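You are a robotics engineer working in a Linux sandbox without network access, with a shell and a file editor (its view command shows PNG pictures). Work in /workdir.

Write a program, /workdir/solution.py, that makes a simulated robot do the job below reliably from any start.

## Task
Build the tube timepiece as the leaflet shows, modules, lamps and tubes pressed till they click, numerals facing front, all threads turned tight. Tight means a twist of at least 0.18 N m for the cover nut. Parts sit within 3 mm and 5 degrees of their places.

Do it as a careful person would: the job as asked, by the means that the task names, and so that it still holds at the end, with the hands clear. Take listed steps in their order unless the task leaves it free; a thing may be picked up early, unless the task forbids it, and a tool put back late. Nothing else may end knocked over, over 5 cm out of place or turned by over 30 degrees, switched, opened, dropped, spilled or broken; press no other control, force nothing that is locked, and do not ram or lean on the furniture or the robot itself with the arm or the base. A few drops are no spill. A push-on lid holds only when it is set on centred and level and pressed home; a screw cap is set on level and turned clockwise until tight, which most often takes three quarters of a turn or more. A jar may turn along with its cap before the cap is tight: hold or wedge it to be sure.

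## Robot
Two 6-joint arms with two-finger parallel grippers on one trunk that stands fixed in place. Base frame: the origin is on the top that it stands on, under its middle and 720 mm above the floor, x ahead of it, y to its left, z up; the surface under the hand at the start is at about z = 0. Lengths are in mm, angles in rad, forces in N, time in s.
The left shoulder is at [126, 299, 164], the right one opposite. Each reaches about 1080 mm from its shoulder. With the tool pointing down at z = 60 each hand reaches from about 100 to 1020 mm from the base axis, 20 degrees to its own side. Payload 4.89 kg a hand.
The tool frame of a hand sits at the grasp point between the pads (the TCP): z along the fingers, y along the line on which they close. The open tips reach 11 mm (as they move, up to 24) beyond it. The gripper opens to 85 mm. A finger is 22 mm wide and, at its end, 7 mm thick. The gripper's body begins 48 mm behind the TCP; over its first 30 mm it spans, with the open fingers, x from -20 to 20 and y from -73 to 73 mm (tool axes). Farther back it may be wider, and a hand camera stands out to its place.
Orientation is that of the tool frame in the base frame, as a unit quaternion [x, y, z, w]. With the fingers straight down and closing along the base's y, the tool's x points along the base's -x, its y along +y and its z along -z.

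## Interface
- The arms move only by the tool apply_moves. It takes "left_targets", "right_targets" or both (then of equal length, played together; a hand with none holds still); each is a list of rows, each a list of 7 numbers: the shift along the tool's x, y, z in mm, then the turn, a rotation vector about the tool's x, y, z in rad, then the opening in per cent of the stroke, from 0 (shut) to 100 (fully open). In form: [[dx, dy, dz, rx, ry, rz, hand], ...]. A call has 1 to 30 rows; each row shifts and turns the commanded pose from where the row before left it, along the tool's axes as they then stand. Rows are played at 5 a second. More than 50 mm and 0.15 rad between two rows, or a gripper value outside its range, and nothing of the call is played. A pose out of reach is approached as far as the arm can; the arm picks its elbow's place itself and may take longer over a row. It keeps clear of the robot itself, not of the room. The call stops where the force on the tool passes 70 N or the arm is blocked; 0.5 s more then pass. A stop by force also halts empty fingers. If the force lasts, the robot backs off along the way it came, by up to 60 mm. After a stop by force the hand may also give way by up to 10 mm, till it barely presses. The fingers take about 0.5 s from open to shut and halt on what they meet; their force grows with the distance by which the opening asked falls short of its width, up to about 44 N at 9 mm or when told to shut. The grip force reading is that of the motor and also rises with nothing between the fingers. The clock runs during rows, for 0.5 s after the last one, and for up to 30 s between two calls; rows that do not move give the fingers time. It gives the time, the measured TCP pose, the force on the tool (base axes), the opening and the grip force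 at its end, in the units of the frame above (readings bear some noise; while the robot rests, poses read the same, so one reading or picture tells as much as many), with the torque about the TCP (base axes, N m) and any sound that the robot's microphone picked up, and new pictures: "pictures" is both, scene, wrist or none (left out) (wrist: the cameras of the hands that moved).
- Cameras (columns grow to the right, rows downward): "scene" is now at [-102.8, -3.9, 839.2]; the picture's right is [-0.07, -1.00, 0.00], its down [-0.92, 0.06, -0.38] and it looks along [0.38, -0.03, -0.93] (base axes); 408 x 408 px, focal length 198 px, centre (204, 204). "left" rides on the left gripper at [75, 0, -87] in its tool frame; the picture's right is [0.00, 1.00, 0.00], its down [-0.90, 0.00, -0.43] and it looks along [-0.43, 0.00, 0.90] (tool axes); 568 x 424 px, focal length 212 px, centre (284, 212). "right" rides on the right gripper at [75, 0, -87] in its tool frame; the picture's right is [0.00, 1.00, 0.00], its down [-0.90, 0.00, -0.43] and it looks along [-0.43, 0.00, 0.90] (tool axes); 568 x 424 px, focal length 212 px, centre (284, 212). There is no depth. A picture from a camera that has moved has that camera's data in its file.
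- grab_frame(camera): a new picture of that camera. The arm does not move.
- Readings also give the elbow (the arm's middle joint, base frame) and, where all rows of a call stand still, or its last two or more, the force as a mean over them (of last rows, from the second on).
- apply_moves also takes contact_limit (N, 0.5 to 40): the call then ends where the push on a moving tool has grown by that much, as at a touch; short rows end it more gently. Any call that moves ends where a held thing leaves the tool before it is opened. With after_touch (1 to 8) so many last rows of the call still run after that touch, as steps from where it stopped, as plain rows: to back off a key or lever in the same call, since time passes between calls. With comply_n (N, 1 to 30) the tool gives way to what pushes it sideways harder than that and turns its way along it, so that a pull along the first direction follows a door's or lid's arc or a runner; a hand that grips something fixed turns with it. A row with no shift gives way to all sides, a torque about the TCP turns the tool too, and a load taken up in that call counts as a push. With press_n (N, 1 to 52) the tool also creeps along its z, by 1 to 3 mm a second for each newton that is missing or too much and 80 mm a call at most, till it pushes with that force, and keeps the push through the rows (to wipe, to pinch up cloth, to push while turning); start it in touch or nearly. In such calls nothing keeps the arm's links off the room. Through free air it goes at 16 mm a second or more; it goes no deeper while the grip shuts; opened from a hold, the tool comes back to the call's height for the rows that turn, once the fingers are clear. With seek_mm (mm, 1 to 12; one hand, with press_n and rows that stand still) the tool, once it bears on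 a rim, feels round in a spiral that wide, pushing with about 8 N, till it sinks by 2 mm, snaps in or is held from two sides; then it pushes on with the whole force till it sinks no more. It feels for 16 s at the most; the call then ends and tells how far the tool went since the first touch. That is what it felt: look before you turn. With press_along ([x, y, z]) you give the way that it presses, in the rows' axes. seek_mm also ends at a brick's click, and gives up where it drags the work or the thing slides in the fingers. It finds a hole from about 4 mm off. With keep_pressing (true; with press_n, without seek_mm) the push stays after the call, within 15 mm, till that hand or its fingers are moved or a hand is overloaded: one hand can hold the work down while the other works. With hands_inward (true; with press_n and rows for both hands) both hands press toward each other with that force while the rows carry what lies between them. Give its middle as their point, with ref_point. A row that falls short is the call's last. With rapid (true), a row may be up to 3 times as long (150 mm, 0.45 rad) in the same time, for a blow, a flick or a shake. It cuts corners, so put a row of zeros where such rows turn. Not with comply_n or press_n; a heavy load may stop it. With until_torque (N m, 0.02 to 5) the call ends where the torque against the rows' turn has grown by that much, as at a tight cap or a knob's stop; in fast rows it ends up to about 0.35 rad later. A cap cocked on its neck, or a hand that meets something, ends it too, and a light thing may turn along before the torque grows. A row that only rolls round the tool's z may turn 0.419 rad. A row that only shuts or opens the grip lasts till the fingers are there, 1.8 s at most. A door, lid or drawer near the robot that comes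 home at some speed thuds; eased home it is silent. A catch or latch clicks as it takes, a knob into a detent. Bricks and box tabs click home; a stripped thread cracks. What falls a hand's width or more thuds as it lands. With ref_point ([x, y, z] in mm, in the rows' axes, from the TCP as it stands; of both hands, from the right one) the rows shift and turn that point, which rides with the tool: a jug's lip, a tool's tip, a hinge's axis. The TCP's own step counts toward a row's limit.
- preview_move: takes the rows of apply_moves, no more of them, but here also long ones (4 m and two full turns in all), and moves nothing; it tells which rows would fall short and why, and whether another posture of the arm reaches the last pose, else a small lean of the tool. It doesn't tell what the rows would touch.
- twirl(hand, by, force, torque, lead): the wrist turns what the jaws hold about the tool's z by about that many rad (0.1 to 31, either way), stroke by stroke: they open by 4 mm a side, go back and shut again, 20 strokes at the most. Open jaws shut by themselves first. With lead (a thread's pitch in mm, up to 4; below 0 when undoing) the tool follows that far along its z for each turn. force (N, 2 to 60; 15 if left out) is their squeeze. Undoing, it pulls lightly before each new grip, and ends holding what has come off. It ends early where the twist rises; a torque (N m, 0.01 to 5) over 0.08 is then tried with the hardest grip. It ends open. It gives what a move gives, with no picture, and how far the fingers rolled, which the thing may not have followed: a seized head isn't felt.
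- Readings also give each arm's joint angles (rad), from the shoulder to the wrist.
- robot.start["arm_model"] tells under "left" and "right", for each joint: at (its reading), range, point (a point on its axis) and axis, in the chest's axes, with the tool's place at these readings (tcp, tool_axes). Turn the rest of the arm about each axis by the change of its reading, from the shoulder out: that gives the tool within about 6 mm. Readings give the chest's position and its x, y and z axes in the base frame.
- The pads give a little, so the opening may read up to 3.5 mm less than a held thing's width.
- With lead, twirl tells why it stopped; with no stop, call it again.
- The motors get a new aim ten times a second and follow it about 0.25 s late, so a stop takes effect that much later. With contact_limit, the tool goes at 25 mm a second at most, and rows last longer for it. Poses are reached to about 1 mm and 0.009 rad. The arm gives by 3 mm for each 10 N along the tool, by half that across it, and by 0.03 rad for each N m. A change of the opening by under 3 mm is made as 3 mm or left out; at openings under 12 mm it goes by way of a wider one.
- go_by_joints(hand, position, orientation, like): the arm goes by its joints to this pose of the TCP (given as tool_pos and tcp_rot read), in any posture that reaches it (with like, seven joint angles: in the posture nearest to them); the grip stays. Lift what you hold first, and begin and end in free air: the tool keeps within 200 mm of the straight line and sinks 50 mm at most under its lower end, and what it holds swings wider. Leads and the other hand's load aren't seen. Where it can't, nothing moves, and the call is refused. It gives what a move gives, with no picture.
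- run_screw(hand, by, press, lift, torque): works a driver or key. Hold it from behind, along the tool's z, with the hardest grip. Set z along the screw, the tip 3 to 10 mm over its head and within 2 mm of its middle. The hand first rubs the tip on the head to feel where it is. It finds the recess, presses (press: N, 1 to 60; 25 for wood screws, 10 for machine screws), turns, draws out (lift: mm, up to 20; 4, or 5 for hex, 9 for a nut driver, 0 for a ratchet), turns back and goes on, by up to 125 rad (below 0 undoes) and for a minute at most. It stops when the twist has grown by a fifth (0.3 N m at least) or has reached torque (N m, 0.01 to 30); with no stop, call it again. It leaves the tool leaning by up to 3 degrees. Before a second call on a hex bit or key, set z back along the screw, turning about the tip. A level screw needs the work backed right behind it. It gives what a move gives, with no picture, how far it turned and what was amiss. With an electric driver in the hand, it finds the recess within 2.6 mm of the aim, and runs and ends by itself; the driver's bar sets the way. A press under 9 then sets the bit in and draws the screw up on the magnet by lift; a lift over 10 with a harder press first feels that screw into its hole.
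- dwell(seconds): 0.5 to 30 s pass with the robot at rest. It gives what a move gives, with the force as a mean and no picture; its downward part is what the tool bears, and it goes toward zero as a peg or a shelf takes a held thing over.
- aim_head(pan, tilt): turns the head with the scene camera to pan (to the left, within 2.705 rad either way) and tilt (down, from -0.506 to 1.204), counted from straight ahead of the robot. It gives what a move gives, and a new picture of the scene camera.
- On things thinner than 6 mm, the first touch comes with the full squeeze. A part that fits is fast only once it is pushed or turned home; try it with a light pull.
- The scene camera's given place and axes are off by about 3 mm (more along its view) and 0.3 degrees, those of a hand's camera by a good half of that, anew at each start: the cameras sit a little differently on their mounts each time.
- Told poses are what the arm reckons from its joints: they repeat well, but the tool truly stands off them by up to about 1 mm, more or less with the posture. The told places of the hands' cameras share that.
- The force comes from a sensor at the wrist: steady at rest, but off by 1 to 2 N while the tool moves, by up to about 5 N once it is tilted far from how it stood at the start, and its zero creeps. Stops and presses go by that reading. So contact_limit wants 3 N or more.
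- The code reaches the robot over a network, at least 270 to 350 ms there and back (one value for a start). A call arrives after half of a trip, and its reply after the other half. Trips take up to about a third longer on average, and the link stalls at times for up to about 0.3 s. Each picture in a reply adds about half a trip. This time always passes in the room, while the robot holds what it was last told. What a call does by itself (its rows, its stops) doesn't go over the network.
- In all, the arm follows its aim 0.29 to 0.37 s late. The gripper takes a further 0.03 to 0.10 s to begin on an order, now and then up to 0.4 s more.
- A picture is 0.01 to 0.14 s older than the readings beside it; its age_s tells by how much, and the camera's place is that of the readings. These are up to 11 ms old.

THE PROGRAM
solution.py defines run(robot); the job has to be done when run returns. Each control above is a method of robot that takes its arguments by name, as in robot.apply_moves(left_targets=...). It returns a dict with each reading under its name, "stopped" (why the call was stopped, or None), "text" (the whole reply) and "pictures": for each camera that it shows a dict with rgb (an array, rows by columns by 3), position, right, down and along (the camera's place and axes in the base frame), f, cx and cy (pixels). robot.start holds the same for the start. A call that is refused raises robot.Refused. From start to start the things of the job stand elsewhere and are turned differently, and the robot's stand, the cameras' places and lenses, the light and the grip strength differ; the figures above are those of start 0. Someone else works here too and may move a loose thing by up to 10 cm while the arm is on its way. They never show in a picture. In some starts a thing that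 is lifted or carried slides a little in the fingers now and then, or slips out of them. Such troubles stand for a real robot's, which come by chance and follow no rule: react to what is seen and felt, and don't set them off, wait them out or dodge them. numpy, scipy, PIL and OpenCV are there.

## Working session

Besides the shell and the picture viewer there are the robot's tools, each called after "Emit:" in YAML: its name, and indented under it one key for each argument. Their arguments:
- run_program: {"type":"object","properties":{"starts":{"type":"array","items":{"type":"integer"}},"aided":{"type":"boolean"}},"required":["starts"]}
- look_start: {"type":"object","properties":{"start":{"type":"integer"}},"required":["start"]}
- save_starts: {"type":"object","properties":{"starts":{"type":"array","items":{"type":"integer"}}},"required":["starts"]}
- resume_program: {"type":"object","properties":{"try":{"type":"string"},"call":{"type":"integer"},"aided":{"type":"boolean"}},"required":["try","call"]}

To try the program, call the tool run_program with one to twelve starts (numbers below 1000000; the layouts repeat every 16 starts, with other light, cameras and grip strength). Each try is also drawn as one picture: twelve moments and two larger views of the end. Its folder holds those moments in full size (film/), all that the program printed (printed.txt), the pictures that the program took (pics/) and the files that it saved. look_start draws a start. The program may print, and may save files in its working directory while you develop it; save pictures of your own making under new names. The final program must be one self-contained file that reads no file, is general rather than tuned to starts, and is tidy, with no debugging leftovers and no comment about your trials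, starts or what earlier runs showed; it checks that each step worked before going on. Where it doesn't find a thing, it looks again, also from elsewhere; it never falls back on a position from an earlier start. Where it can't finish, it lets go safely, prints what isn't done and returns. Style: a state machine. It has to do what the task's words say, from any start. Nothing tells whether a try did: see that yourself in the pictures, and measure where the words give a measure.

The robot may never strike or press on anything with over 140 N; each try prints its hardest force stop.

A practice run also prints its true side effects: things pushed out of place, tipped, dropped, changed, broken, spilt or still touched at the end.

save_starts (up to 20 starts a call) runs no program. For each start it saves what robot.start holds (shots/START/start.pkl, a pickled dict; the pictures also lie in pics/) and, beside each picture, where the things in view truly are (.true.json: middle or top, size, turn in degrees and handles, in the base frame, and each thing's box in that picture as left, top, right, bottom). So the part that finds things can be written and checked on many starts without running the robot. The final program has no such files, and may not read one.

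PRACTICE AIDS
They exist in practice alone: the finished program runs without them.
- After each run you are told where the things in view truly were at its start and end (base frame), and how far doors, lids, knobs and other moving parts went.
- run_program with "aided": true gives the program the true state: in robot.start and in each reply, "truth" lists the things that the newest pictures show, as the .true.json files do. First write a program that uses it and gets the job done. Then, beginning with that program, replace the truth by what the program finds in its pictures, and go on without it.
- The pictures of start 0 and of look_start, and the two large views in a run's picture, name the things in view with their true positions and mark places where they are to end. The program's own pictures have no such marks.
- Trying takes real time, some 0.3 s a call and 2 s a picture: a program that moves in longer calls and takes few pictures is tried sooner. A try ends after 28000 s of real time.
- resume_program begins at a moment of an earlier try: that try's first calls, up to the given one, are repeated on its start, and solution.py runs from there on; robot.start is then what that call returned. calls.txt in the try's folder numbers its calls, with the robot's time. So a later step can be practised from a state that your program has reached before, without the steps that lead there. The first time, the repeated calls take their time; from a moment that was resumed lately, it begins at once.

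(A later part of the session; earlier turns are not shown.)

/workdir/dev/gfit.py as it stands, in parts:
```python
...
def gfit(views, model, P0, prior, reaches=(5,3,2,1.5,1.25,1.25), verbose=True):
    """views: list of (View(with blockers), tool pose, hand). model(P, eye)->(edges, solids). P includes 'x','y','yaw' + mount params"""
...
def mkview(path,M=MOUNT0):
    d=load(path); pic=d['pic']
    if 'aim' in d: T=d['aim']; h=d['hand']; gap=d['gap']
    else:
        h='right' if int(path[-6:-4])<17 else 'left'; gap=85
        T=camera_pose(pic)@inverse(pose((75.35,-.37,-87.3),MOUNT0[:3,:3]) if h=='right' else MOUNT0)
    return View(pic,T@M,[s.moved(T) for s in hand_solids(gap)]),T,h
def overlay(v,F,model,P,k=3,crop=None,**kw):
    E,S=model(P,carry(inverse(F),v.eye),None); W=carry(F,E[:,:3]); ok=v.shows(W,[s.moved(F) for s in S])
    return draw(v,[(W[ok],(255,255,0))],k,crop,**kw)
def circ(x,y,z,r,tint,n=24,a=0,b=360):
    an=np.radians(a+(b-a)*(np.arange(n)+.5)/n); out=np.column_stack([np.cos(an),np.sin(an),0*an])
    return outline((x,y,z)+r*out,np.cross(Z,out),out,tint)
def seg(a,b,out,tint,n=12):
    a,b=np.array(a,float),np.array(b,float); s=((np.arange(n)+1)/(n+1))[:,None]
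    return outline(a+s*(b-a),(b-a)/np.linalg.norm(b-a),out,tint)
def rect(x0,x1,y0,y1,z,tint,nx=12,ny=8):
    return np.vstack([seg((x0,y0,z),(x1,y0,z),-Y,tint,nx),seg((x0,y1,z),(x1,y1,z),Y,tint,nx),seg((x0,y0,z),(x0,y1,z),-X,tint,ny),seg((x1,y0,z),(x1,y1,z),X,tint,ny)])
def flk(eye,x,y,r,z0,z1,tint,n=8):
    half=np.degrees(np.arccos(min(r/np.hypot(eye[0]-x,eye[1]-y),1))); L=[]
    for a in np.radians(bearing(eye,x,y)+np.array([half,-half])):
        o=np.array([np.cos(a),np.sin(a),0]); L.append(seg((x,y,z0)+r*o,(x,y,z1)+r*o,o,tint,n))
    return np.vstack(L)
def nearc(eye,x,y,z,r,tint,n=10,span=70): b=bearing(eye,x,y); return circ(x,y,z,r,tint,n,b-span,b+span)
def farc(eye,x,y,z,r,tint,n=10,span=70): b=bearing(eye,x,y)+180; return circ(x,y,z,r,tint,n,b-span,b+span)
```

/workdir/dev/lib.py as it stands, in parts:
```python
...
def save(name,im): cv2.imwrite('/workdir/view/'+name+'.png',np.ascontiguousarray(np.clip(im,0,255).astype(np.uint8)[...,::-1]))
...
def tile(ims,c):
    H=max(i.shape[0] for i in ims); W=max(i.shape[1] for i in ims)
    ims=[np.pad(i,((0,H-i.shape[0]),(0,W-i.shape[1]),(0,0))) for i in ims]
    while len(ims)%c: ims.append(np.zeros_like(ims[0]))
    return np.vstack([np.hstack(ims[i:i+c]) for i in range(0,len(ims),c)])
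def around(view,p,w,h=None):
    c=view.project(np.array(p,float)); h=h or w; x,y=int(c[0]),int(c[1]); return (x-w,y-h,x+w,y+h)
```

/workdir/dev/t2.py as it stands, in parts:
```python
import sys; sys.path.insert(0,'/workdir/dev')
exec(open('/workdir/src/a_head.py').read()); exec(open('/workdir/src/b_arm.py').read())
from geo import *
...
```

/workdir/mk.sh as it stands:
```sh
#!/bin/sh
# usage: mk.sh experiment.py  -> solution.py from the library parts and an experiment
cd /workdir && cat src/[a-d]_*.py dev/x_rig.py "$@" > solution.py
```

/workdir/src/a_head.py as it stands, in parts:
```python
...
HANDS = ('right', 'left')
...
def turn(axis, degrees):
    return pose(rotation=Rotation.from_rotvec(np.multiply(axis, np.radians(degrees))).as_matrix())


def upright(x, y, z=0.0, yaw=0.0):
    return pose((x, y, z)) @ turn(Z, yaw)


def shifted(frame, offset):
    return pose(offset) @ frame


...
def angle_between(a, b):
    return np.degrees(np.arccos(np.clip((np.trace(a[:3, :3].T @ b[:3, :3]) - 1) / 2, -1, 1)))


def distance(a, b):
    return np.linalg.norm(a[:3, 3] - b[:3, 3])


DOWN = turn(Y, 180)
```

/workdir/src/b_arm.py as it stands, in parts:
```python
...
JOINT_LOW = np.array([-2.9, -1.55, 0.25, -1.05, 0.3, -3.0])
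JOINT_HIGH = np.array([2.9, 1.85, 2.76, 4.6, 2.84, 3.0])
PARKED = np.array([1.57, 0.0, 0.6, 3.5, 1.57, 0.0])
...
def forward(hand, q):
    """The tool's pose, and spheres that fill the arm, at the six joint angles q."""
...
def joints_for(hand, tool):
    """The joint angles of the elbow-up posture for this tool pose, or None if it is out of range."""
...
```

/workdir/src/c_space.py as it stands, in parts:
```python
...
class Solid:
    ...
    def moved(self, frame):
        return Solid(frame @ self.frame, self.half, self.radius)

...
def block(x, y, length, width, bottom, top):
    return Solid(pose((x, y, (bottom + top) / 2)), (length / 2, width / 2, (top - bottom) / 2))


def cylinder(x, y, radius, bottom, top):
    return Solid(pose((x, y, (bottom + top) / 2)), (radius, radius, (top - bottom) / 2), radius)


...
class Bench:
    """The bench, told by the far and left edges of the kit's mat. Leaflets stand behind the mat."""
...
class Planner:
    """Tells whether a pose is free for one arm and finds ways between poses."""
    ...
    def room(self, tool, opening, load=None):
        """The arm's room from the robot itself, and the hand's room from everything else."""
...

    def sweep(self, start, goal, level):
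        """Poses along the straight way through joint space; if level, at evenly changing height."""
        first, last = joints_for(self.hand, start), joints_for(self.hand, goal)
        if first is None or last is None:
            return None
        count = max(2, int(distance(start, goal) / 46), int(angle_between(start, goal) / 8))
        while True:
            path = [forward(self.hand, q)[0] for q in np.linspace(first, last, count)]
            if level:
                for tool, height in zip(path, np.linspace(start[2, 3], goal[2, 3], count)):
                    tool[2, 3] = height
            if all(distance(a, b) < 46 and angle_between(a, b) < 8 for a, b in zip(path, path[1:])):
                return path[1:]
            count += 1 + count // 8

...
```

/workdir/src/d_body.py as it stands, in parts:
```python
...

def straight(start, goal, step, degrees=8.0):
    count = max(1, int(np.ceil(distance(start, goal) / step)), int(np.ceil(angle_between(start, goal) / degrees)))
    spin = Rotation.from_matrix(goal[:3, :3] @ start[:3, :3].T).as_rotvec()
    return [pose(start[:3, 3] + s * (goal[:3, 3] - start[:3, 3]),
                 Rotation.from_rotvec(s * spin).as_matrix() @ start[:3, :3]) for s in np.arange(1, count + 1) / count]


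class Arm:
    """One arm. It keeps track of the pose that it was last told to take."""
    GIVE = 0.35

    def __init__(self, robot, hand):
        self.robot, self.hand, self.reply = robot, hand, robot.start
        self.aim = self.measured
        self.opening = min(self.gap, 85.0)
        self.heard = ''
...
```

```bash
cd /workdir && python3 - <<'E'
s=open('src/c_space.py').read()
i=s.index("    def sweep(self")
s=s[:i]+'''    def sweep(self, start, goal):
        """Poses along the straight way through joint space; near the bench at evenly changing height."""
        first, last = joints_for(self.hand, start), joints_for(self.hand, goal)
        count = max(2, int(distance(start, goal) / 46), int(angle_between(start, goal) / 8))
        while True:
            path = [forward(self.hand, q)[0] for q in np.linspace(first, last, count)]
            if max(start[2, 3], goal[2, 3]) < 400:
                for tool, height in zip(path, np.linspace(start[2, 3], goal[2, 3], count)):
                    tool[2, 3] = height
            if all(distance(a, b) < 46 and angle_between(a, b) < 8 for a, b in zip(path, path[1:])):
                return path
            count += 1 + count // 8

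    def route(self, start, goal, opening, load=None):
        """A free path of poses from start to goal, as low and as direct as may be, or None."""
        ends = [(end, self.room(end, opening, load)) for end in (start, goal)]

        def free(tool):
            wanted = np.min([np.add(room, -1 + max(distance(tool, end) - 25, 0) / 3) for end, room in ends], axis=0)
            return np.all(np.array(self.room(tool, opening, load)) >= np.clip(wanted, (-15, -20), (12, 14)))

        def leg(a, b):
            if not (free(a) and free(b)):
                return None
            path = self.sweep(a, b)
            halves = [straight(p, q, 23)[0] for p, q in zip(path, path[1:])]
            if not all(free(tool) for tool in path[::4] + path + halves):
                return None
            jumps = np.diff([joints_for(self.hand, tool) for tool in path], axis=0)
            return path[1:] if np.abs(jumps).max() < 0.45 else None

        def raised(tool, height):
            return shifted(tool, max(height - tool[2, 3], 0) * Z)

        for height in (0, 110, 135, 160, 200):
            stops = [start, raised(start, height), raised(goal, height), goal]
            legs = [leg(a, b) for a, b in zip(stops, stops[1:]) if not np.allclose(a, b)]
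            if all(legs):
                return sum(legs, [])
        return self.explore(start, goal, leg, [raised(end, 170) for end in (start, goal)])

    def explore(self, start, goal, leg, stops):
        """Grows ways from both ends through ever more distant stops until two of them meet."""
        first, last = joints_for(self.hand, start), joints_for(self.hand, goal)
        if first is None or last is None:
            return None
        chance, sides = np.random.default_rng(0), ([[start]], [[goal]])
        for spread in np.linspace(0.2, 1.2, 250):
            q = first + chance.random() * (last - first) + spread * chance.normal(size=6) * (1, .6, .7, .5, .3, .5)
            stop = stops.pop() if stops else forward(self.hand, np.clip(q, JOINT_LOW + 0.1, JOINT_HIGH - 0.1))[0]
            ways = []
            for side in sides:
                near = sorted(side, key=lambda way: 10 * len(way) + distance(way[-1], stop))[:4]
                ways.append(next((way + path for way in near if (path := leg(way[-1], stop))), None))
                if ways[-1]:
                    side.append(ways[-1])
            if all(ways):
                return ways[0][1:] + ways[1][-2::-1]
        return None
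'''
open('src/c_space.py','w').write(s)
s=open('src/d_body.py').read()
i=s.index("def straight"); j=s.index("class Arm")
st=s[i:j]; s=s[:i]+s[j:]
open('src/d_body.py','w').write(s)
a=open('src/a_head.py').read()
a=a.replace("DOWN = turn(Y, 180)",st+"DOWN = turn(Y, 180)")
open('src/a_head.py','w').write(a)
E
cat > /tmp/t.py <<'E'
import sys,time; sys.path.insert(0,'/workdir/dev')
from lib import *
rng=np.random.default_rng(1)
PL=upright(188,87,0,-124)
S=[block(0,0,272,90,0,52).moved(PL),block(-25,0,124,76,0,72).moved(upright(331,348,0,-91)),block(0,0,262,50,0,16).moved(upright(374,40,0,-92))]
for h in HANDS:
  pl=Planner(h,PARKED,Bench(438,469),S)
  G=[]
  while len(G)<30:
    T=upright(rng.uniform(80,420),rng.uniform(-500,500),rng.uniform(30,160),rng.uniform(-180,180))@DOWN@turn(Y,rng.choice([0,0,0,-35,25]))
    r=pl.room(T,26)
    if r[0]>0 and r[1]>3: G.append(T)
  P=forward(h,PARKED)[0]
  for name,pairs in (('park',[(P,g) for g in G]),('pairs',list(zip(G,G[1:])))):
    out=[]
    for a,b in pairs:
        t=time.time(); p=pl.route(a,b,26); out.append('%s/%.1f'%(len(p) if p else None,time.time()-t))
    print(h,name,' '.join(out))
E
python3 /tmp/t.py
```

```text
right park 71/0.6 39/0.7 64/0.7 43/0.6 41/0.1 50/0.8 38/0.5 43/0.7 48/0.5 42/0.6 41/0.8 53/0.6 43/0.6 43/0.8 38/0.2 37/0.8 42/0.6 39/0.6 44/0.8 48/0.8 51/0.6 38/0.9 48/0.7 43/0.8 36/0.8 49/0.5 47/0.7 41/0.8 43/0.6 40/0.1
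right pairs 22/0.0 20/0.0 9/0.0 23/0.0 19/0.0 20/0.1 11/0.0 30/0.0 29/0.3 33/0.0 11/0.2 25/0.3 13/0.0 13/0.0 11/0.0 19/0.0 6/0.0 36/0.2 24/0.3 28/0.2 23/0.0 29/0.0 25/0.0 16/0.0 18/0.0 23/0.0 25/0.0 21/0.0 35/0.1
left park 39/0.1 51/0.6 44/0.6 77/0.6 37/0.7 48/0.7 80/0.8 44/0.5 40/0.8 59/0.7 46/0.7 35/0.2 40/0.7 41/0.6 47/0.7 46/0.7 42/0.7 42/0.9 39/0.8 39/0.6 42/0.7 41/0.8 36/0.0 43/0.5 57/0.8 49/0.6 43/0.6 37/0.7 42/0.8 40/0.7
left pairs 9/0.0 23/0.0 29/0.4 22/0.1 27/0.0 16/0.1 39/0.2 11/0.0 11/0.0 9/0.0 9/0.0 20/0.0 13/0.0 11/0.0 24/0.0 9/0.0 6/0.0 11/0.0 13/0.0 11/0.0 20/0.0 13/0.0 19/0.0 42/0.1 9/0.0 13/0.0 5/0.0 9/0.0 5/0.0
```

```bash
cd /workdir && sed -i 's/return path\[1:\] if np.abs(jumps)/return [*path[1:], b] if np.abs(jumps)/' src/c_space.py && ./mk.sh dev/e20.py
```

```text
(no output)
```

Emit:
run_program:
  starts: [0]
  aided: true

```text
start 0: the program ran to its end; ended at 366 s after 173 calls; force stops 0; side effects: tc nut0 is still touched; tc cover is still touched; tc spacer0 does not stay where it was left; tc cover does not stay where it was left; picture: runs/028_start0/film.png
truly, at the start (base frame, mm): clock plinth middle [188.0, 87.0, 26.0], turned -124.0 degrees; cover spacer middle [312.0, -278.0, 6.0], turned 169.0 degrees; clock cover middle [374.0, 40.0, 14.0], turned -92.0 degrees; controller module middle [405.0, -255.0, 16.0], turned -92.0 degrees; timekeeper module middle [408.0, -178.0, 16.0], turned -92.0 degrees; cover nut middle [310.0, -215.0, 8.0], turned 75.0 degrees; digit tube middle [307.0, 423.0, 39.0], turned -91.0 degrees; digit tube middle [359.0, 422.0, 39.0], turned -56.0 degrees; digit tube middle [306.0, 373.0, 39.0], turned -111.0 degrees; digit tube middle [358.0, 372.0, 39.0],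 turned -81.0 degrees; digit tube middle [305.0, 323.0, 39.0], turned -131.0 degrees; digit tube middle [357.0, 322.0, 39.0], turned -76.0 degrees; dot lamp middle [304.0, 273.0, 29.0], turned -91.0 degrees; dot lamp middle [356.0, 272.0, 29.0], turned -91.0 degrees; leaflet middle [539.0, -50.0, 133.0], turned -90.0 degrees; cover rest middle [374.0, 40.0, 6.0], turned -92.0 degrees
truly, at the end (base frame, mm): clock plinth middle [4.0, 148.0, 1146.0], turned 129.0 degrees; cover spacer middle [-74.0, 221.0, 1206.0], turned -25.0 degrees; clock cover middle [-12.0, 152.0, 1128.0], turned 129.0 degrees; supply module middle [257.0, -478.0, 10.0], turned 91.0 degrees; controller module middle [405.0, -256.0, 16.0], turned -92.0 degrees; timekeeper module middle [408.0, -178.0, 16.0], turned -92.0 degrees; cover nut middle [-74.0, 233.0, 1193.0], turned -42.0 degrees; cover nut middle [415.0, -129.0, 8.0], turned 176.0 degrees; digit tube middle [307.0, 423.0, 39.0], turned -91.0 degrees; digit tube middle [359.0, 422.0, 39.0], turned -56.0 degrees; digit tube middle [306.0, 373.0, 39.0], turned -111.0 degrees; digit tube middle [358.0, 372.0, 39.0], turned -81.0 degrees; digit tube middle [305.0, 323.0, 39.0], turned -131.0 degrees; digit tube middle [357.0, 322.0, 39.0], turned -76.0 degrees
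f [-1.9 -0.9 -1.8] Tz 0.02 gap 25.6 | stopped in row 6 (left hand): CONTACT
press t 226.2 [104.9  -1.6  76.9] yaw 59.8 f [-1.1 -1.5  4.5] Tz -0.03 gap 25.6 | 
turn 0 t 228.6 [105.   -0.7  76.6] yaw -80.0 f [-1.2  2.   6. ] Tz 0.04 gap 25.6 | 
regrip t 235.3 [104.7  -0.8  77. ] yaw 59.7 f [0.8 0.  1. ] Tz -0.01 gap 25.9 | 
turn 1 t 237.7 [104.6  -1.2  76.6] yaw -80.2 f [-0.1  2.   6.1] Tz 0.02 gap 25.9 | 
regrip t 244.8 [104.7  -1.   76.9] yaw 60.0 f [-1.   0.9  0.8] Tz 0.02 gap 26.5 | 
turn 2 t 247.2 [104.8  -0.6  76.5] yaw -79.9 f [-0.7  1.   3. ] Tz 0.02 gap 26.5 | 
regrip t 253.5 [104.6  -0.7  76.4] yaw 60.3 f [-0.3  0.2  0.4] Tz 0.0 gap 25.6 | 
turn 3 t 255.9 [104.5  -0.9  76. ] yaw -80.3 f [-0.3  0.8  3.3] Tz 0.02 gap 25.6 | 
regrip t 262.3 [105.1  -0.8  75.8] yaw 59.7 f [-1.5  0.9  0.9] Tz 0.0 gap 25.9 | 
turn 4 t 264.8 [105.   -1.4  75.4] yaw -80.3 f [-1.2  1.2  3.3] Tz 0.03 gap 25.9 | 
regrip t 271.1 [104.9  -1.2  75.1] yaw 60.0 f [-0.8  0.9  0.9] Tz 0.0 gap 26.5 | 
turn 5 t 273.5 [104.8  -0.9  74.7] yaw -80.3 f [-1.3  1.5  2.9] Tz 0.02 gap 26.5 | 
regrip t 279.8 [104.7  -0.9  74.8] yaw 59.9 f [-0.9  1.   0.8] Tz 0.0 gap 25.6 | 
turn 6 t 282.2 [104.7  -0.9  74.4] yaw -80.3 f [-1.   1.8  2.8] Tz 0.03 gap 25.6 | 
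regrip t 288.4 [104.5  -1.   74.7] yaw 60.1 f [-1.1  1.2  0.5] Tz 0.0 gap 25.9 | 
turn 7 t 290.8 [104.8  -0.8  74.3] yaw -80.1 f [-0.2  1.2  3.3] Tz 0.03 gap 25.9 | 
regrip t 297.2 [104.8  -0.5  74.2] yaw 59.8 f [-0.1  0.2  0.9] Tz -0.04 gap 26.5 | 
turn 8 t 299.6 [104.8  -0.6  73.8] yaw -80.0 f [-0.3  1.5  3. ] Tz 0.03 gap 26.5 | 
regrip t 306.4 [104.5  -0.7  73.5] yaw 60.0 f [-0.9  1.2  0.9] Tz -0.02 gap 25.6 | 
turn 9 t 308.8 [104.9  -0.9  73.1] yaw -80.0 f [-1.   1.4  3. ] Tz 0.03 gap 25.6 | 
regrip t 315.2 [104.8  -0.8  73.1] yaw 60.1 f [-1.1  1.5 -0.1] Tz -0.01 gap 25.9 | 
turn 10 t 317.6 [104.7  -0.6  72.7] yaw -80.3 f [-1.2  1.8  3. ] Tz 0.03 gap 25.9 | 
regrip t 324.0 [104.6  -0.9  72.4] yaw 60.0 f [-0.7  0.5  0.8] Tz -0.01 gap 26.5 | 
turn 11 t 326.4 [104.7  -0.6  72. ] yaw -80.3 f [-0.1  1.1  3.3] Tz 0.03 gap 26.5 | 
regrip t 332.8 [104.6  -0.6  71.9] yaw 59.9 f [-1.2  1.6  1.6] Tz -0.02 gap 25.6 | 
turn 12 t 335.2 [104.5  -0.6  71.4] yaw -80.3 f [-0.8  1.4  3.2] Tz 0.0 gap 25.6 | 
regrip t 341.6 [105.   -0.7  71.2] yaw 60.0 f [-2.   1.5  0.2] Tz -0.01 gap 25.9 | 
turn 13 t 344.0 [104.8  -1.3  70.8] yaw -80.2 f [-1.8  1.3  2.7] Tz 0.02 gap 25.9 | 
regrip t 350.3 [104.5  -1.3  70.7] yaw 60.0 f [-1.4  1.4  0.2] Tz -0.01 gap 26.5 |
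```

```bash
cd /workdir && head -70 runs/028_start0/printed.txt | cut -c1-420
```

```text
sp t 43.6 [ 289.2 -323.7   26.9] yaw -70.2 f [-0.6  0.   0.1] Tz 0.0 gap 13.7 | 
sp t 49.8 [ 289.  -323.7   26.7] yaw 20.0 f [0.3 0.1 0.2] Tz 0.01 gap 13.7 | 
off [-0.14  0.46  0.  ]
ins t 63.1 [105.   -0.8  54.7] yaw 59.8 f [-0.1 -0.4  0.4] Tz 0.03 gap 13.1 | stopped in row 21 (left hand): CONTACT
sp t 78.5 [ 312.  -277.9   26.9] yaw -69.9 f [-0.4  0.1  0.8] Tz 0.02 gap 14.0 | 
sp t 84.7 [ 311.8 -277.8   26.4] yaw 19.8 f [-0.3 -0.1  0.6] Tz 0.0 gap 13.7 | 
off [0.42 0.2  0.  ]
ins t 95.2 [239.4 197.4  77.4] yaw 29.9 f [-0.1 -0.7  0.7] Tz 0.01 gap 13.7 | stopped in row 6 (left hand): CONTACT
seek t 104.8 [237.3 198.4  53.5] yaw 30.4 f [-0.5  2.9  1.5] Tz 0.0 gap 13.7 | the left tool went since the first touch: [-2.2, 1.0, -0.8] stopped in row 5 (left hand): it sank and bears again, or is held from two sides; the commanded pose is now the measured one
cov t 117.6 [374.2  39.7  32.5] yaw 87.9 f [-0.1 -0.1  0.2] Tz 0.01 gap 38.0 | 
off [ 0.14 -0.17  0.  ]
cov ins t 127.8 [172.3  99.2  72.7] yaw 56.1 f [0.1 0.5 0.4] Tz 0.0 gap 38.0 | stopped in row 7 (left hand): CONTACT
seek t 131.8 [171.7  98.5  60.4] yaw 56.1 f [-1.3  0.3  1.4] Tz 0.02 gap 38.0 | the left tool went since the first touch: [-0.7, -0.4, -12.3] stopped in row 5 (left hand): it sank and bears again, or is held from two sides; the commanded pose is now the measured one
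nut t 149.2 [ 310.2 -215.1   27. ] yaw -69.8 f [-0.5  0.1  0.8] Tz 0.01 gap 25.9 | 
nut t 156.0 [ 310.3 -215.    26.8] yaw 19.8 f [-0.3 -0.2  0.5] Tz 0.0 gap 25.6 | 
off [0.42 0.2  0.  ]
nut ins t 166.7 [238.9 197.6  79.2] yaw 30.0 f [-0.2  0.5  1. ] Tz 0.01 gap 25.6 | stopped in row 7 (left hand): CONTACT
press t 168.7 [239.  197.6  79.2] yaw 30.0 f [-1.7  1.   6.4] Tz 0.02 gap 25.6 | 
twirl t 176.1 [238.2 196.3  77. ] yaw -55.7 f [-0.8  0.1  0.6] Tz 0.0 gap 38.9 | fingers rolled: 1.501 strokes: 2
time_s: 176.1
left_tool_pos: [238.2, 196.3, 77.0]
left_tcp_rot: [0.467, 0.884, 0.0, 0.0]
left_ft_force: [-0.8, 0.1, 0.6]
left_mean force: [-0.7, 0.11, 1.11]
left_torque: [-0.01, -0.09, 0.0]
left_finger_gap: 38.9
left_gripper_force: 0.1
left_joint angles: [0.41, -0.379, 0.0, 2.608, 2.229, 1.571, -0.562]
left_elbow: [-87.1, 476.1, 559.0]
right_tool_pos: [-74.5, -238.2, 1171.2]
right_tcp_rot: [-0.085, 0.084, 0.702, 0.702]
right_ft_force: [4.1, -0.4, 0.5]
right_mean force: [3.96, -0.3, 0.58]
right_torque: [-0.03, -0.46, 0.27]
right_finger_gap: 85.1
right_gripper_force: 0.1
right_joint angles: [1.5 [ 0.41 -0.38  2.61  2.23  1.57 -0.56]
twirl t 197.0 [238.1 197.8  77.9] yaw 3.8 f [-0.4  0.1  0. ] Tz 0.0 gap 0.0 | fingers rolled: 2.094 strokes: 2 stopped: the grip shut on nothing
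time_s: 197.0
left_tool_pos: [238.1, 197.8, 77.9]
left_tcp_rot: [-0.033, 0.999, 0.001, 0.0]
left_ft_force: [-0.4, 0.1, 0.0]
left_mean force: [-0.18, 0.54, 0.02]
left_torque: [0.01, -0.04, 0.0]
left_finger_gap: 0.0
left_gripper_force: 34.9
left_joint angles: [0.407, -0.386, 0.0, 2.608, 2.222, 1.573, 0.473]
left_elbow: [-90.1, 477.0, 557.9]
right_tool_pos: [-74.5, -238.2, 1171.2]
right_tcp_rot: [-0.085, 0.084, 0.702, 0.702]
right_ft_force: [4.1, -0.3, 0.3]
right_mean force: [4.0, -0.22, 0.39]
right_torque: [-0.03, -0.44, 0.26]
right_finger_gap: 85.1
right_gripper_force: 0.1
right_joint angles: [ [ 0.41 -0.39  2.61  2.22  1.57  0.47]
nut t 208.8 [ 242.1 -156.2   26.7] yaw -70.0 f [-0.4  0.3  0.7] Tz 0.0 gap 25.6 | 
nut t 215.0 [ 242.1 -156.1   26.9] yaw 19.9 f [-0.4  0.5  0.8] Tz -0.01 gap 25.6 | 
off [-0.14  0.46  0.  ]
nut ins t 224.2 [104.8  -1.3  77.5] yaw 59.9 f [-1.9 -0.9 -1.8] Tz 0.02 gap 25.6 | stopped in row 6 (left hand): CONTACT
press t 226.2 [104.9  -1.6  76.9] yaw 59.8 f [-1.1 -1.5  4.5] Tz -0.03 gap 25.6 | 
turn 0 t 228.6 [105.   -0.7  76.6] yaw -80.0 f [-1.2  2.   6. ] Tz 0.04 gap 25.6 | 
regrip t 235.3 [104.7  -0.8  77. ] yaw 59.7 f [0.8 0.  1. ] Tz -0.01 gap 25.9 | 
turn 1 t 237.7 [104.6  -1.2  76.6] yaw -80.2 f [-0.1  2.   6.1] Tz 0.02 gap 25.9 | 
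regrip t 244.8 [104.7  -1.   76.9] yaw 60.0 f [-1.   0.9  0.8] Tz 0.02 gap 26.5 | 
turn 2 t 247.2 [104.8  -0.6  76.5] yaw -79.9 f [-0.7  1.   3. ] Tz 0.02 gap 26.5 | 
regrip t 253.5 [104.6  -0.7  76.4] yaw 60.3 f [-0.3  0.2  0.4] Tz 0.0 gap 25.6 | 
turn 3 t 255.9 [104.5  -0.9  76. ] yaw -80.3 f [-0.3  0.8  3.3] Tz 0.02 gap 25.6 | 
regrip t 262.3 [105.1  -0.8  75.8] yaw 59.7 f [-1.5  0.9  0.9] Tz 0.0 gap 25.9 | 
turn 4 t 264.8 [105.   -1.4  75.4] yaw -80.3 f [-1.2  1.2  3.3] Tz 0.03 gap 25.9 | 
```

```bash
cd /workdir && python3 dev/show.py a runs/028_start0/{spo0,spd0,cova,covb,covc,covd,cove,covf,no0,nd0}.pkl -c 3 -r -s 1.1 -g 0.75
```

```text
(no output)
```

View /workdir/view/a.png

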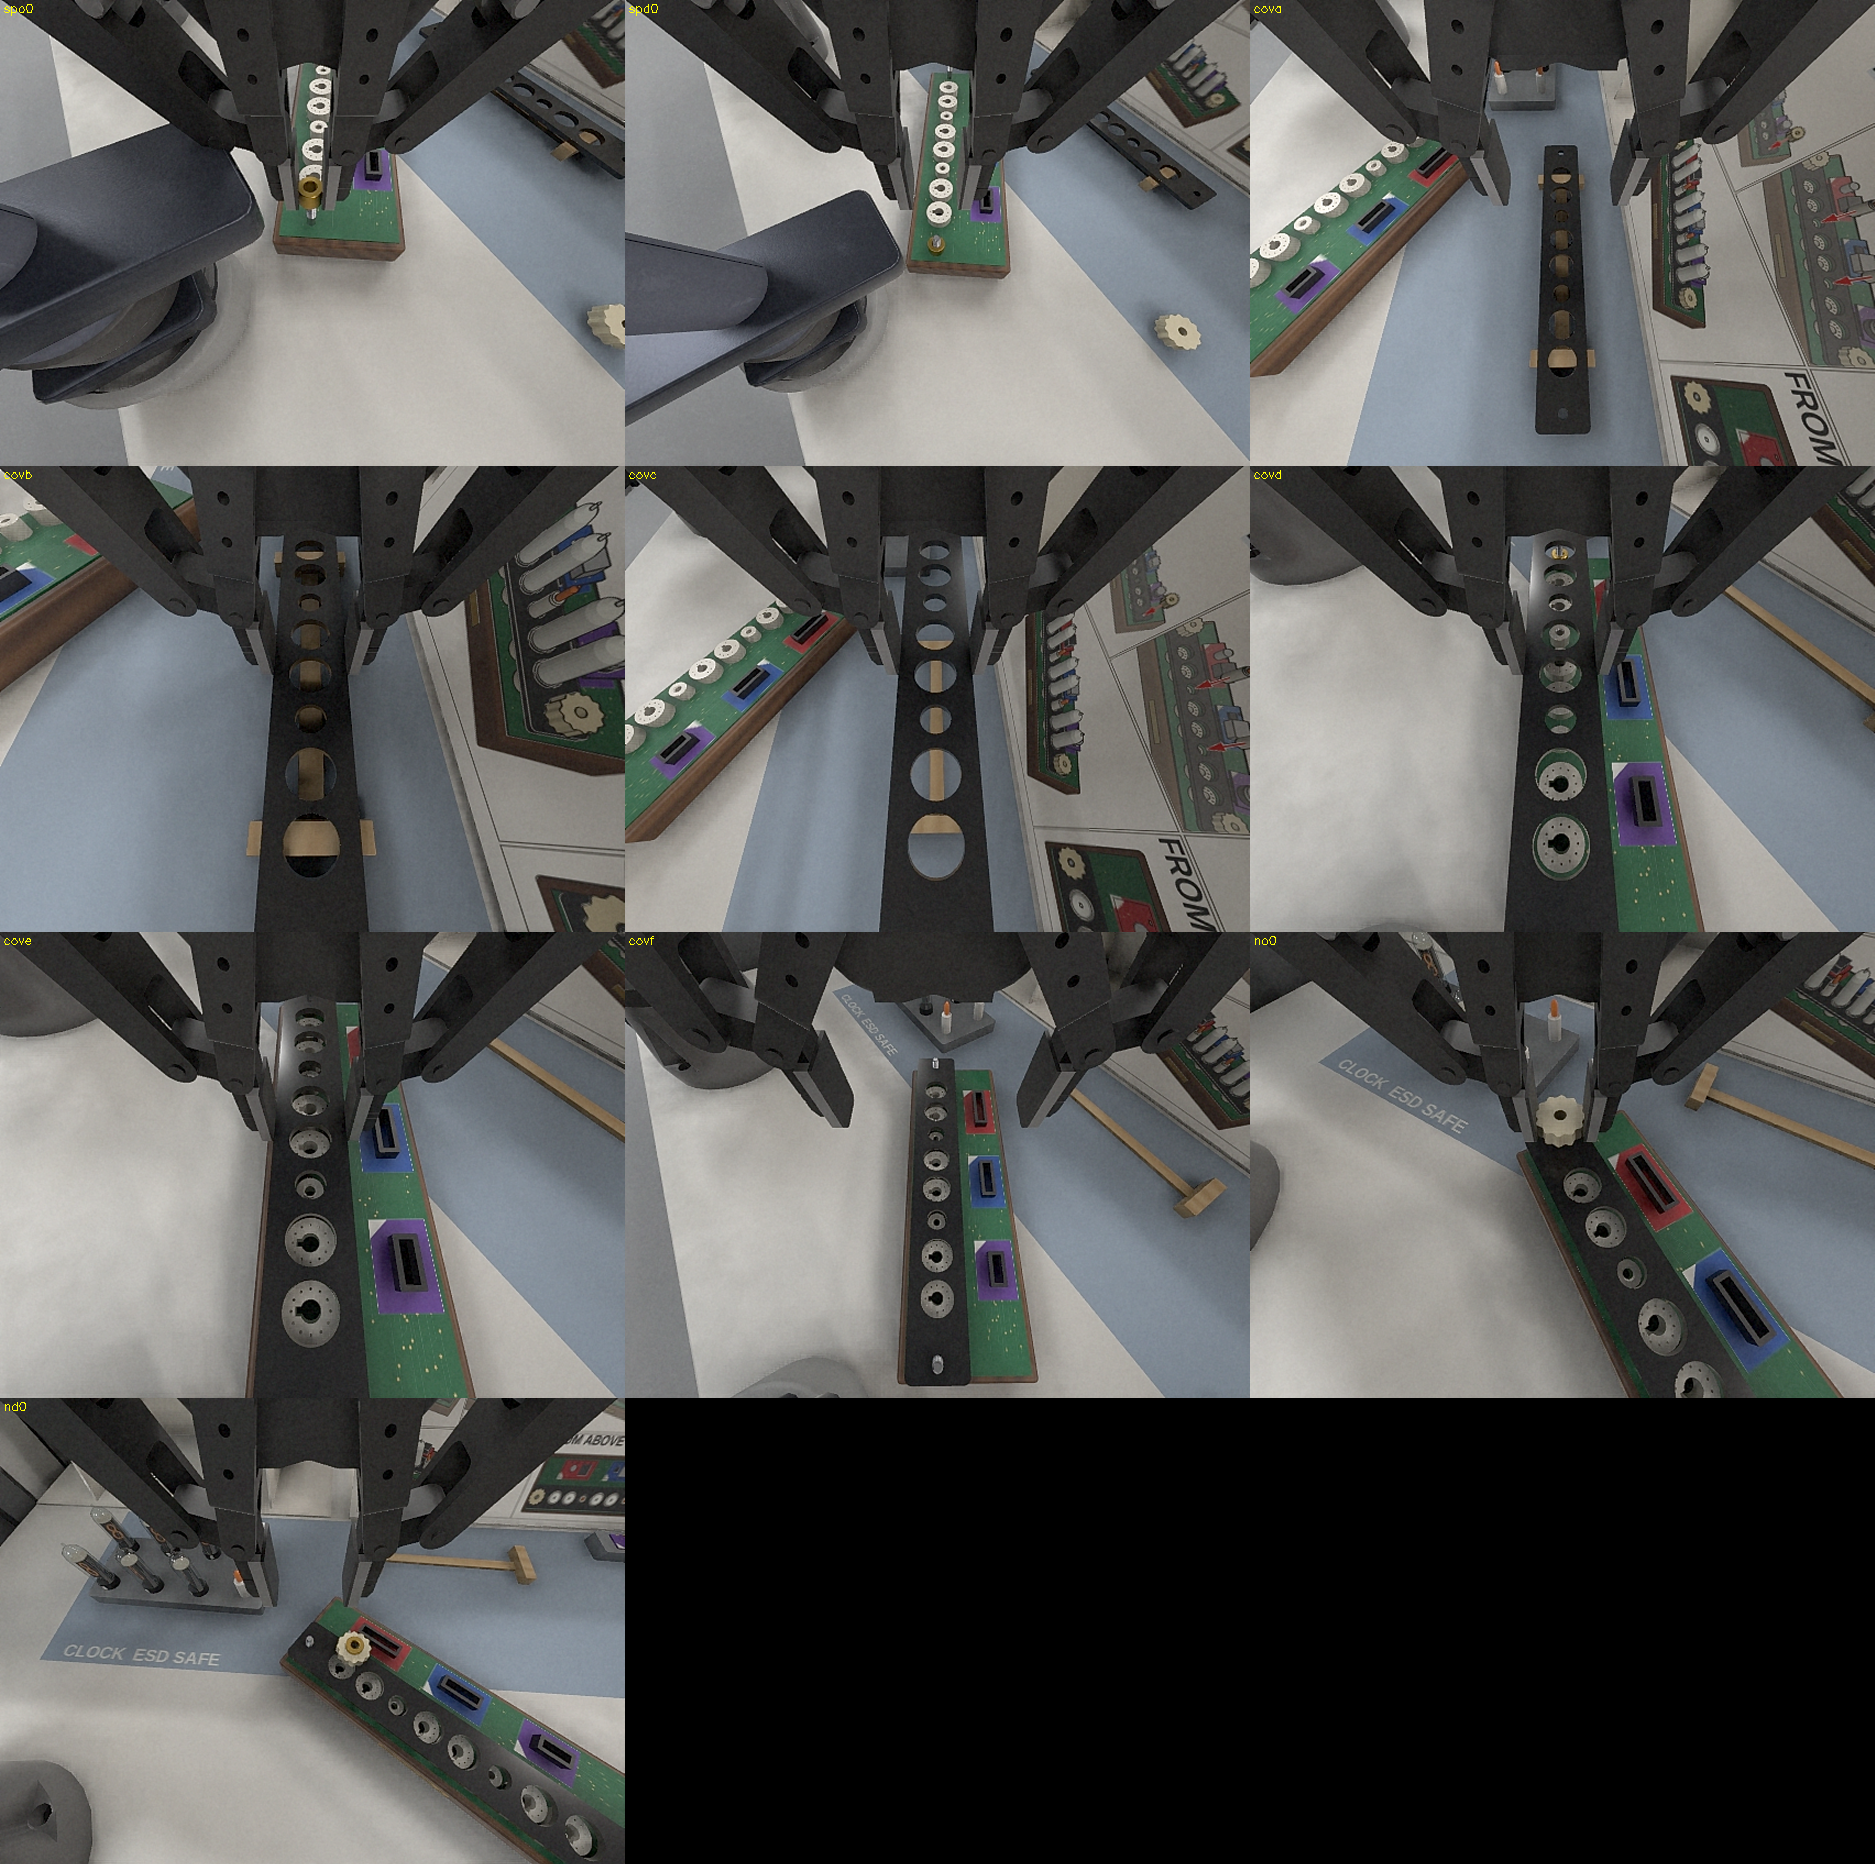

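```bash
cd /workdir && python3 dev/show.py a runs/024_start0/{nut0,nut2,sup0,sup1,sup2,lamp2}.pkl runs/023_start0/{mods0,mods1,mods2}.pkl -c 3 -r -s 2.4 -g 0.7 --crop 154,110,414,330
```

```text
(no output)
```

View /workdir/view/a.png

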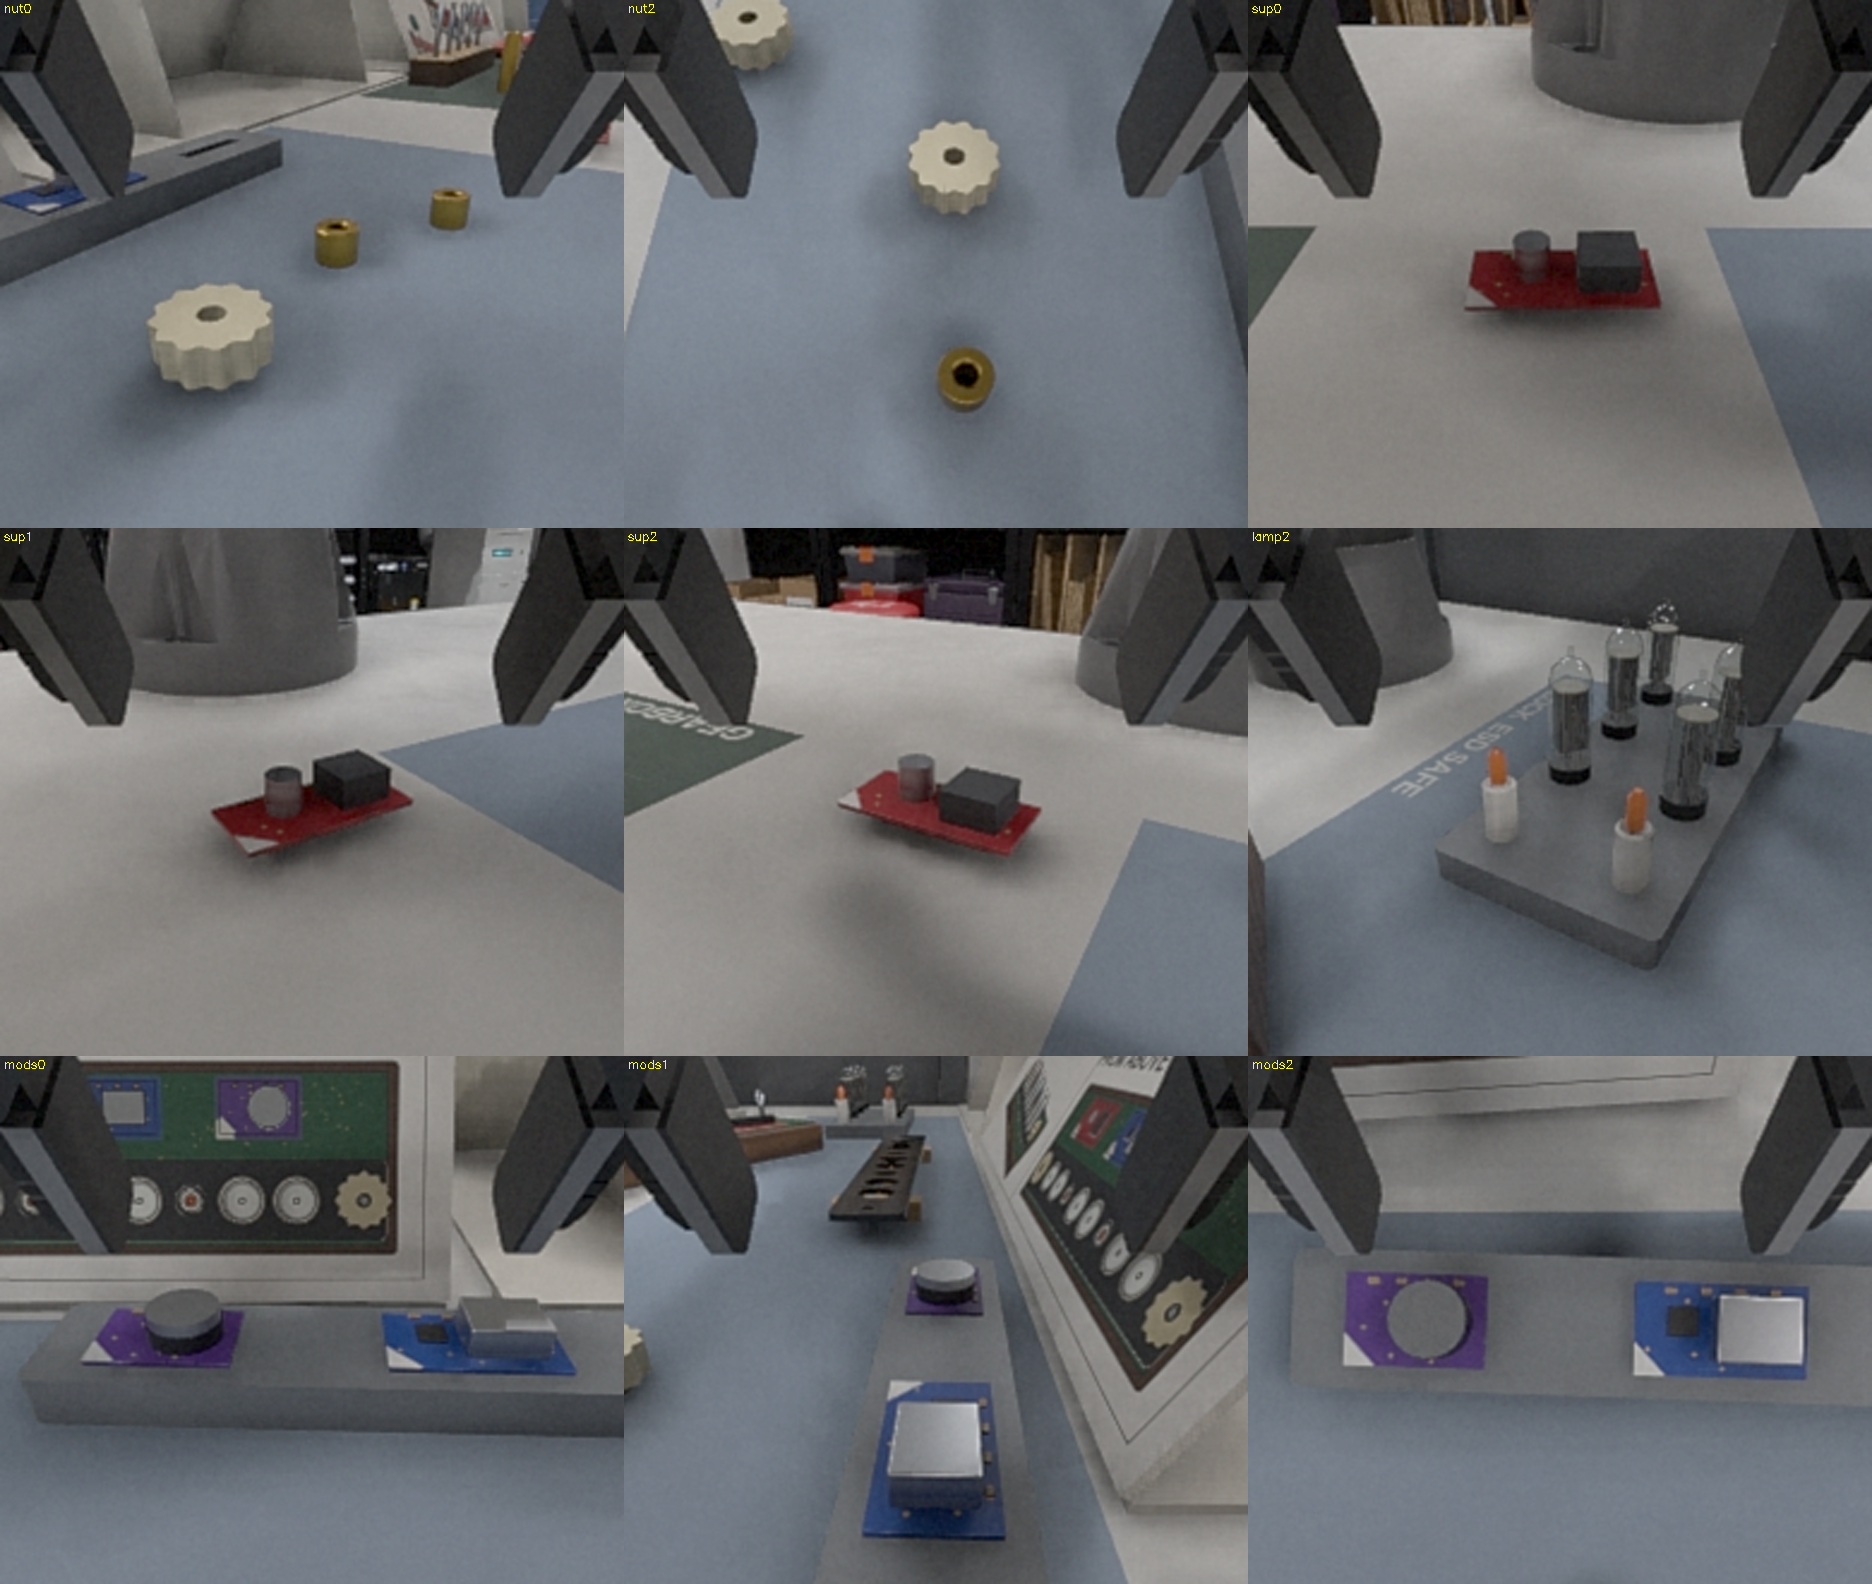

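```bash
cd /workdir/dev && cat > g3.py <<'E'
from gfit import *
RM=dict(rmx=.22,rmy=-1.77,rmz=3.13,rma=.06,rmb=-.16,rmc=.19,rf=-.34); FIX={k:.01 for k in RM}
def boxe(eye,x0,x1,y0,y1,z0,z1,tint):
    E=[rect(x0,x1,y0,y1,z1,ANY,10,8)]
    if eye[1]<y0: E.append(seg((x0,y0,z0),(x1,y0,z0),-Y,tint,10))
    if eye[1]>y1: E.append(seg((x0,y1,z0),(x1,y1,z0),Y,tint,10))
    if eye[0]<x0: E.append(seg((x0,y0,z0),(x0,y1,z0),-X,tint,10))
    if eye[0]>x1: E.append(seg((x1,y0,z0),(x1,y1,z0),X,tint,10))
    return np.vstack(E)
def pcb(P,eye,tint):
    L,W,z=P['L'],P['W'],P['pz']; zz=lambda c: z-1.6 if c else z
    return np.vstack([seg((-L,-W,zz(eye[1]<-12)),(L,-W,zz(eye[1]<-12)),-Y,tint,24),seg((-L,W,zz(eye[1]>12)),(L,W,zz(eye[1]>12)),Y,tint,24),
      seg((-L,-W,zz(eye[0]<-25)),(-L,W,zz(eye[0]<-25)),-X,tint,12),seg((L,-W,zz(eye[0]>25)),(L,W,zz(eye[0]>25)),X,tint,12),
      seg((-L,-W+P['c'],z),(-L+P['c'],-W,z),(1,1,0),-tint,8)])
def sup(P,eye,_):
    t=np.array([1,-.6,-.4]); E=[pcb(P,eye,t),boxe(eye,P['x0'],P['x1'],P['y0'],P['y1'],P['pz'],P['h'],-t),circ(P['cx'],P['cy'],P['ch'],P['cr'],ANY,14),flk(eye,P['cx'],P['cy'],P['cr'],P['pz'],P['ch'],ANY,6),nearc(eye,P['cx'],P['cy'],P['pz'],P['cr'],-t,6)]
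    return np.vstack(E),[block((P['x0']+P['x1'])/2,(P['y0']+P['y1'])/2,P['x1']-P['x0']-.4,P['y1']-P['y0']-.4,P['pz'],P['h']-.2),cylinder(P['cx'],P['cy'],P['cr']-.2,P['pz'],P['ch']-.2)]
def con(P,eye,_):
    t=np.array([-.8,-.2,1]); E=[pcb(P,eye,t),boxe(eye,P['x0'],P['x1'],P['y0'],P['y1'],P['pz'],P['h'],-t),rect(P['a0'],P['a1'],P['b0'],P['b1'],P['pz']+1,np.array([0,0,-1]),5,5)]
    return np.vstack(E),[block((P['x0']+P['x1'])/2,(P['y0']+P['y1'])/2,P['x1']-P['x0']-.4,P['y1']-P['y0']-.4,P['pz'],P['h']-.2)]
def tim(P,eye,_):
    t=np.array([.3,-1,.7]); E=[pcb(P,eye,t),circ(P['cx'],P['cy'],P['ch'],P['cr'],ANY,24),flk(eye,P['cx'],P['cy'],P['cr'],P['pz'],P['ch'],ANY,6),nearc(eye,P['cx'],P['cy'],P['pz'],P['cr'],-t,10)]
    return np.vstack(E),[cylinder(P['cx'],P['cy'],P['cr']-.2,P['pz'],P['ch']-.2)]
def nut(P,eye,_):
    t=np.array([.8,.5,-.3])
    return np.vstack([farc(eye,0,0,P['h'],P['r'],t,24),nearc(eye,0,0,P['h0'],P['r'],t,24),circ(0,0,P['h'],P['hr'],DARKER,12)]),[]
def spa(P,eye,_):
    t=np.array([.7,.3,-1])
    return np.vstack([farc(eye,0,0,P['h'],P['r'],t,14),nearc(eye,0,0,P['h0'],P['r'],t,14),flk(eye,0,0,P['r'],0,12,t),circ(0,0,P['h'],P['hr'],DARKER,12)]),[]
R='/workdir/runs/'
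ims=[]
for name,model,files,P0 in (
 ('sup',sup,[R+'024_start0/sup%d.pkl'%k for k in range(3)],dict(x=257.5,y=-478,yaw=91,L=25,W=12,pz=8.6,c=8,x0=4,x1=20,y0=-8,y1=8,h=18,cx=-9,cy=2,cr=5,ch=19)),
 ('con',con,[R+'023_start0/mods%d.pkl'%k for k in range(3)],dict(x=405.5,y=-255,yaw=-92,L=22,W=12,pz=15.6,c=8,x0=-2,x1=19,y0=-8,y1=8,h=24,a0=-14,a1=-6,b0=-2,b1=6)),
 ('tim',tim,[R+'023_start0/mods%d.pkl'%k for k in range(3)],dict(x=408.5,y=-178,yaw=-92,L=18,W=12,pz=15.6,c=8,cx=4,cy=0,cr=10,ch=24)),
 ('nut',nut,[R+'024_start0/nut%d.pkl'%k for k in (0,2)],dict(x=310.5,y=-215,yaw=0,r=12.3,h=15,h0=5,hr=3)),
 ('spa',spa,[R+'024_start0/nut%d.pkl'%k for k in (0,2)],dict(x=312.5,y=-278,yaw=0,r=6.5,h=12,h0=0,hr=3.5))):
    V=[mkview(f) for f in files]; print(name)
    P,F=gfit(V,model,dict(P0,**RM),FIX,reaches=(3,3,2,1.5,1.25))
    ims+=[overlay(v,F,model,P,5,around(v,F[:3,3]+(0,0,12),55,40)) for v,_,_ in V]
save('a',tile(ims,3))
E
python3 g3.py | sed 's/rmx.*//'
```

```text
sup
med |r| 0.2639949397017232 inl 0.8504464285714286
x=257.40(0.15)  y=-477.21(0.06)  yaw=90.73(0.30)  L=24.20(0.06)  W=11.07(0.12)  pz=8.29(0.07)  c=8.11(0.20)  x0=4.08(0.10)  x1=19.66(0.10)  y0=-6.87(0.17)  y1=8.50(0.25)  h=16.91(0.08)  cx=-8.00(0.09)  cy=2.38(0.19)  cr=4.78(0.06)  ch=18.31(0.11)  
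con
med |r| 0.2587136673062187 inl 0.7729468599033816
x=405.30(0.04)  y=-255.82(0.06)  yaw=-92.10(0.16)  L=21.55(0.06)  W=11.82(0.04)  pz=15.37(0.05)  c=8.58(0.17)  x0=-3.14(0.10)  x1=17.23(0.11)  y0=-8.03(0.07)  y1=8.03(0.08)  h=23.11(0.07)  a0=-14.03(0.13)  a1=-5.65(0.16)  b0=-2.21(0.15)  b1=5.53(0.16)  
tim
med |r| 0.32091878767419624 inl 0.7558823529411764
x=407.96(0.06)  y=-178.22(0.08)  yaw=-92.09(0.29)  L=17.52(0.07)  W=11.81(0.05)  pz=15.68(0.08)  c=8.31(0.19)  cx=5.12(0.10)  cy=0.06(0.08)  cr=9.34(0.05)  ch=23.61(0.09)  
nut
med |r| 0.4135940275012667 inl 0.7166666666666667
x=310.39(0.09)  y=-214.82(0.07)  yaw=-0.00(2.00)  r=12.76(0.12)  h=14.32(0.10)  h0=4.36(0.20)  hr=2.77(0.10)  
spa
med |r| 0.20773780536328 inl 0.8214285714285714
x=312.14(0.06)  y=-277.83(0.08)  yaw=0.00(2.00)  r=6.58(0.06)  h=10.86(0.12)  h0=0.05(0.15)  hr=2.76(0.10)  
```

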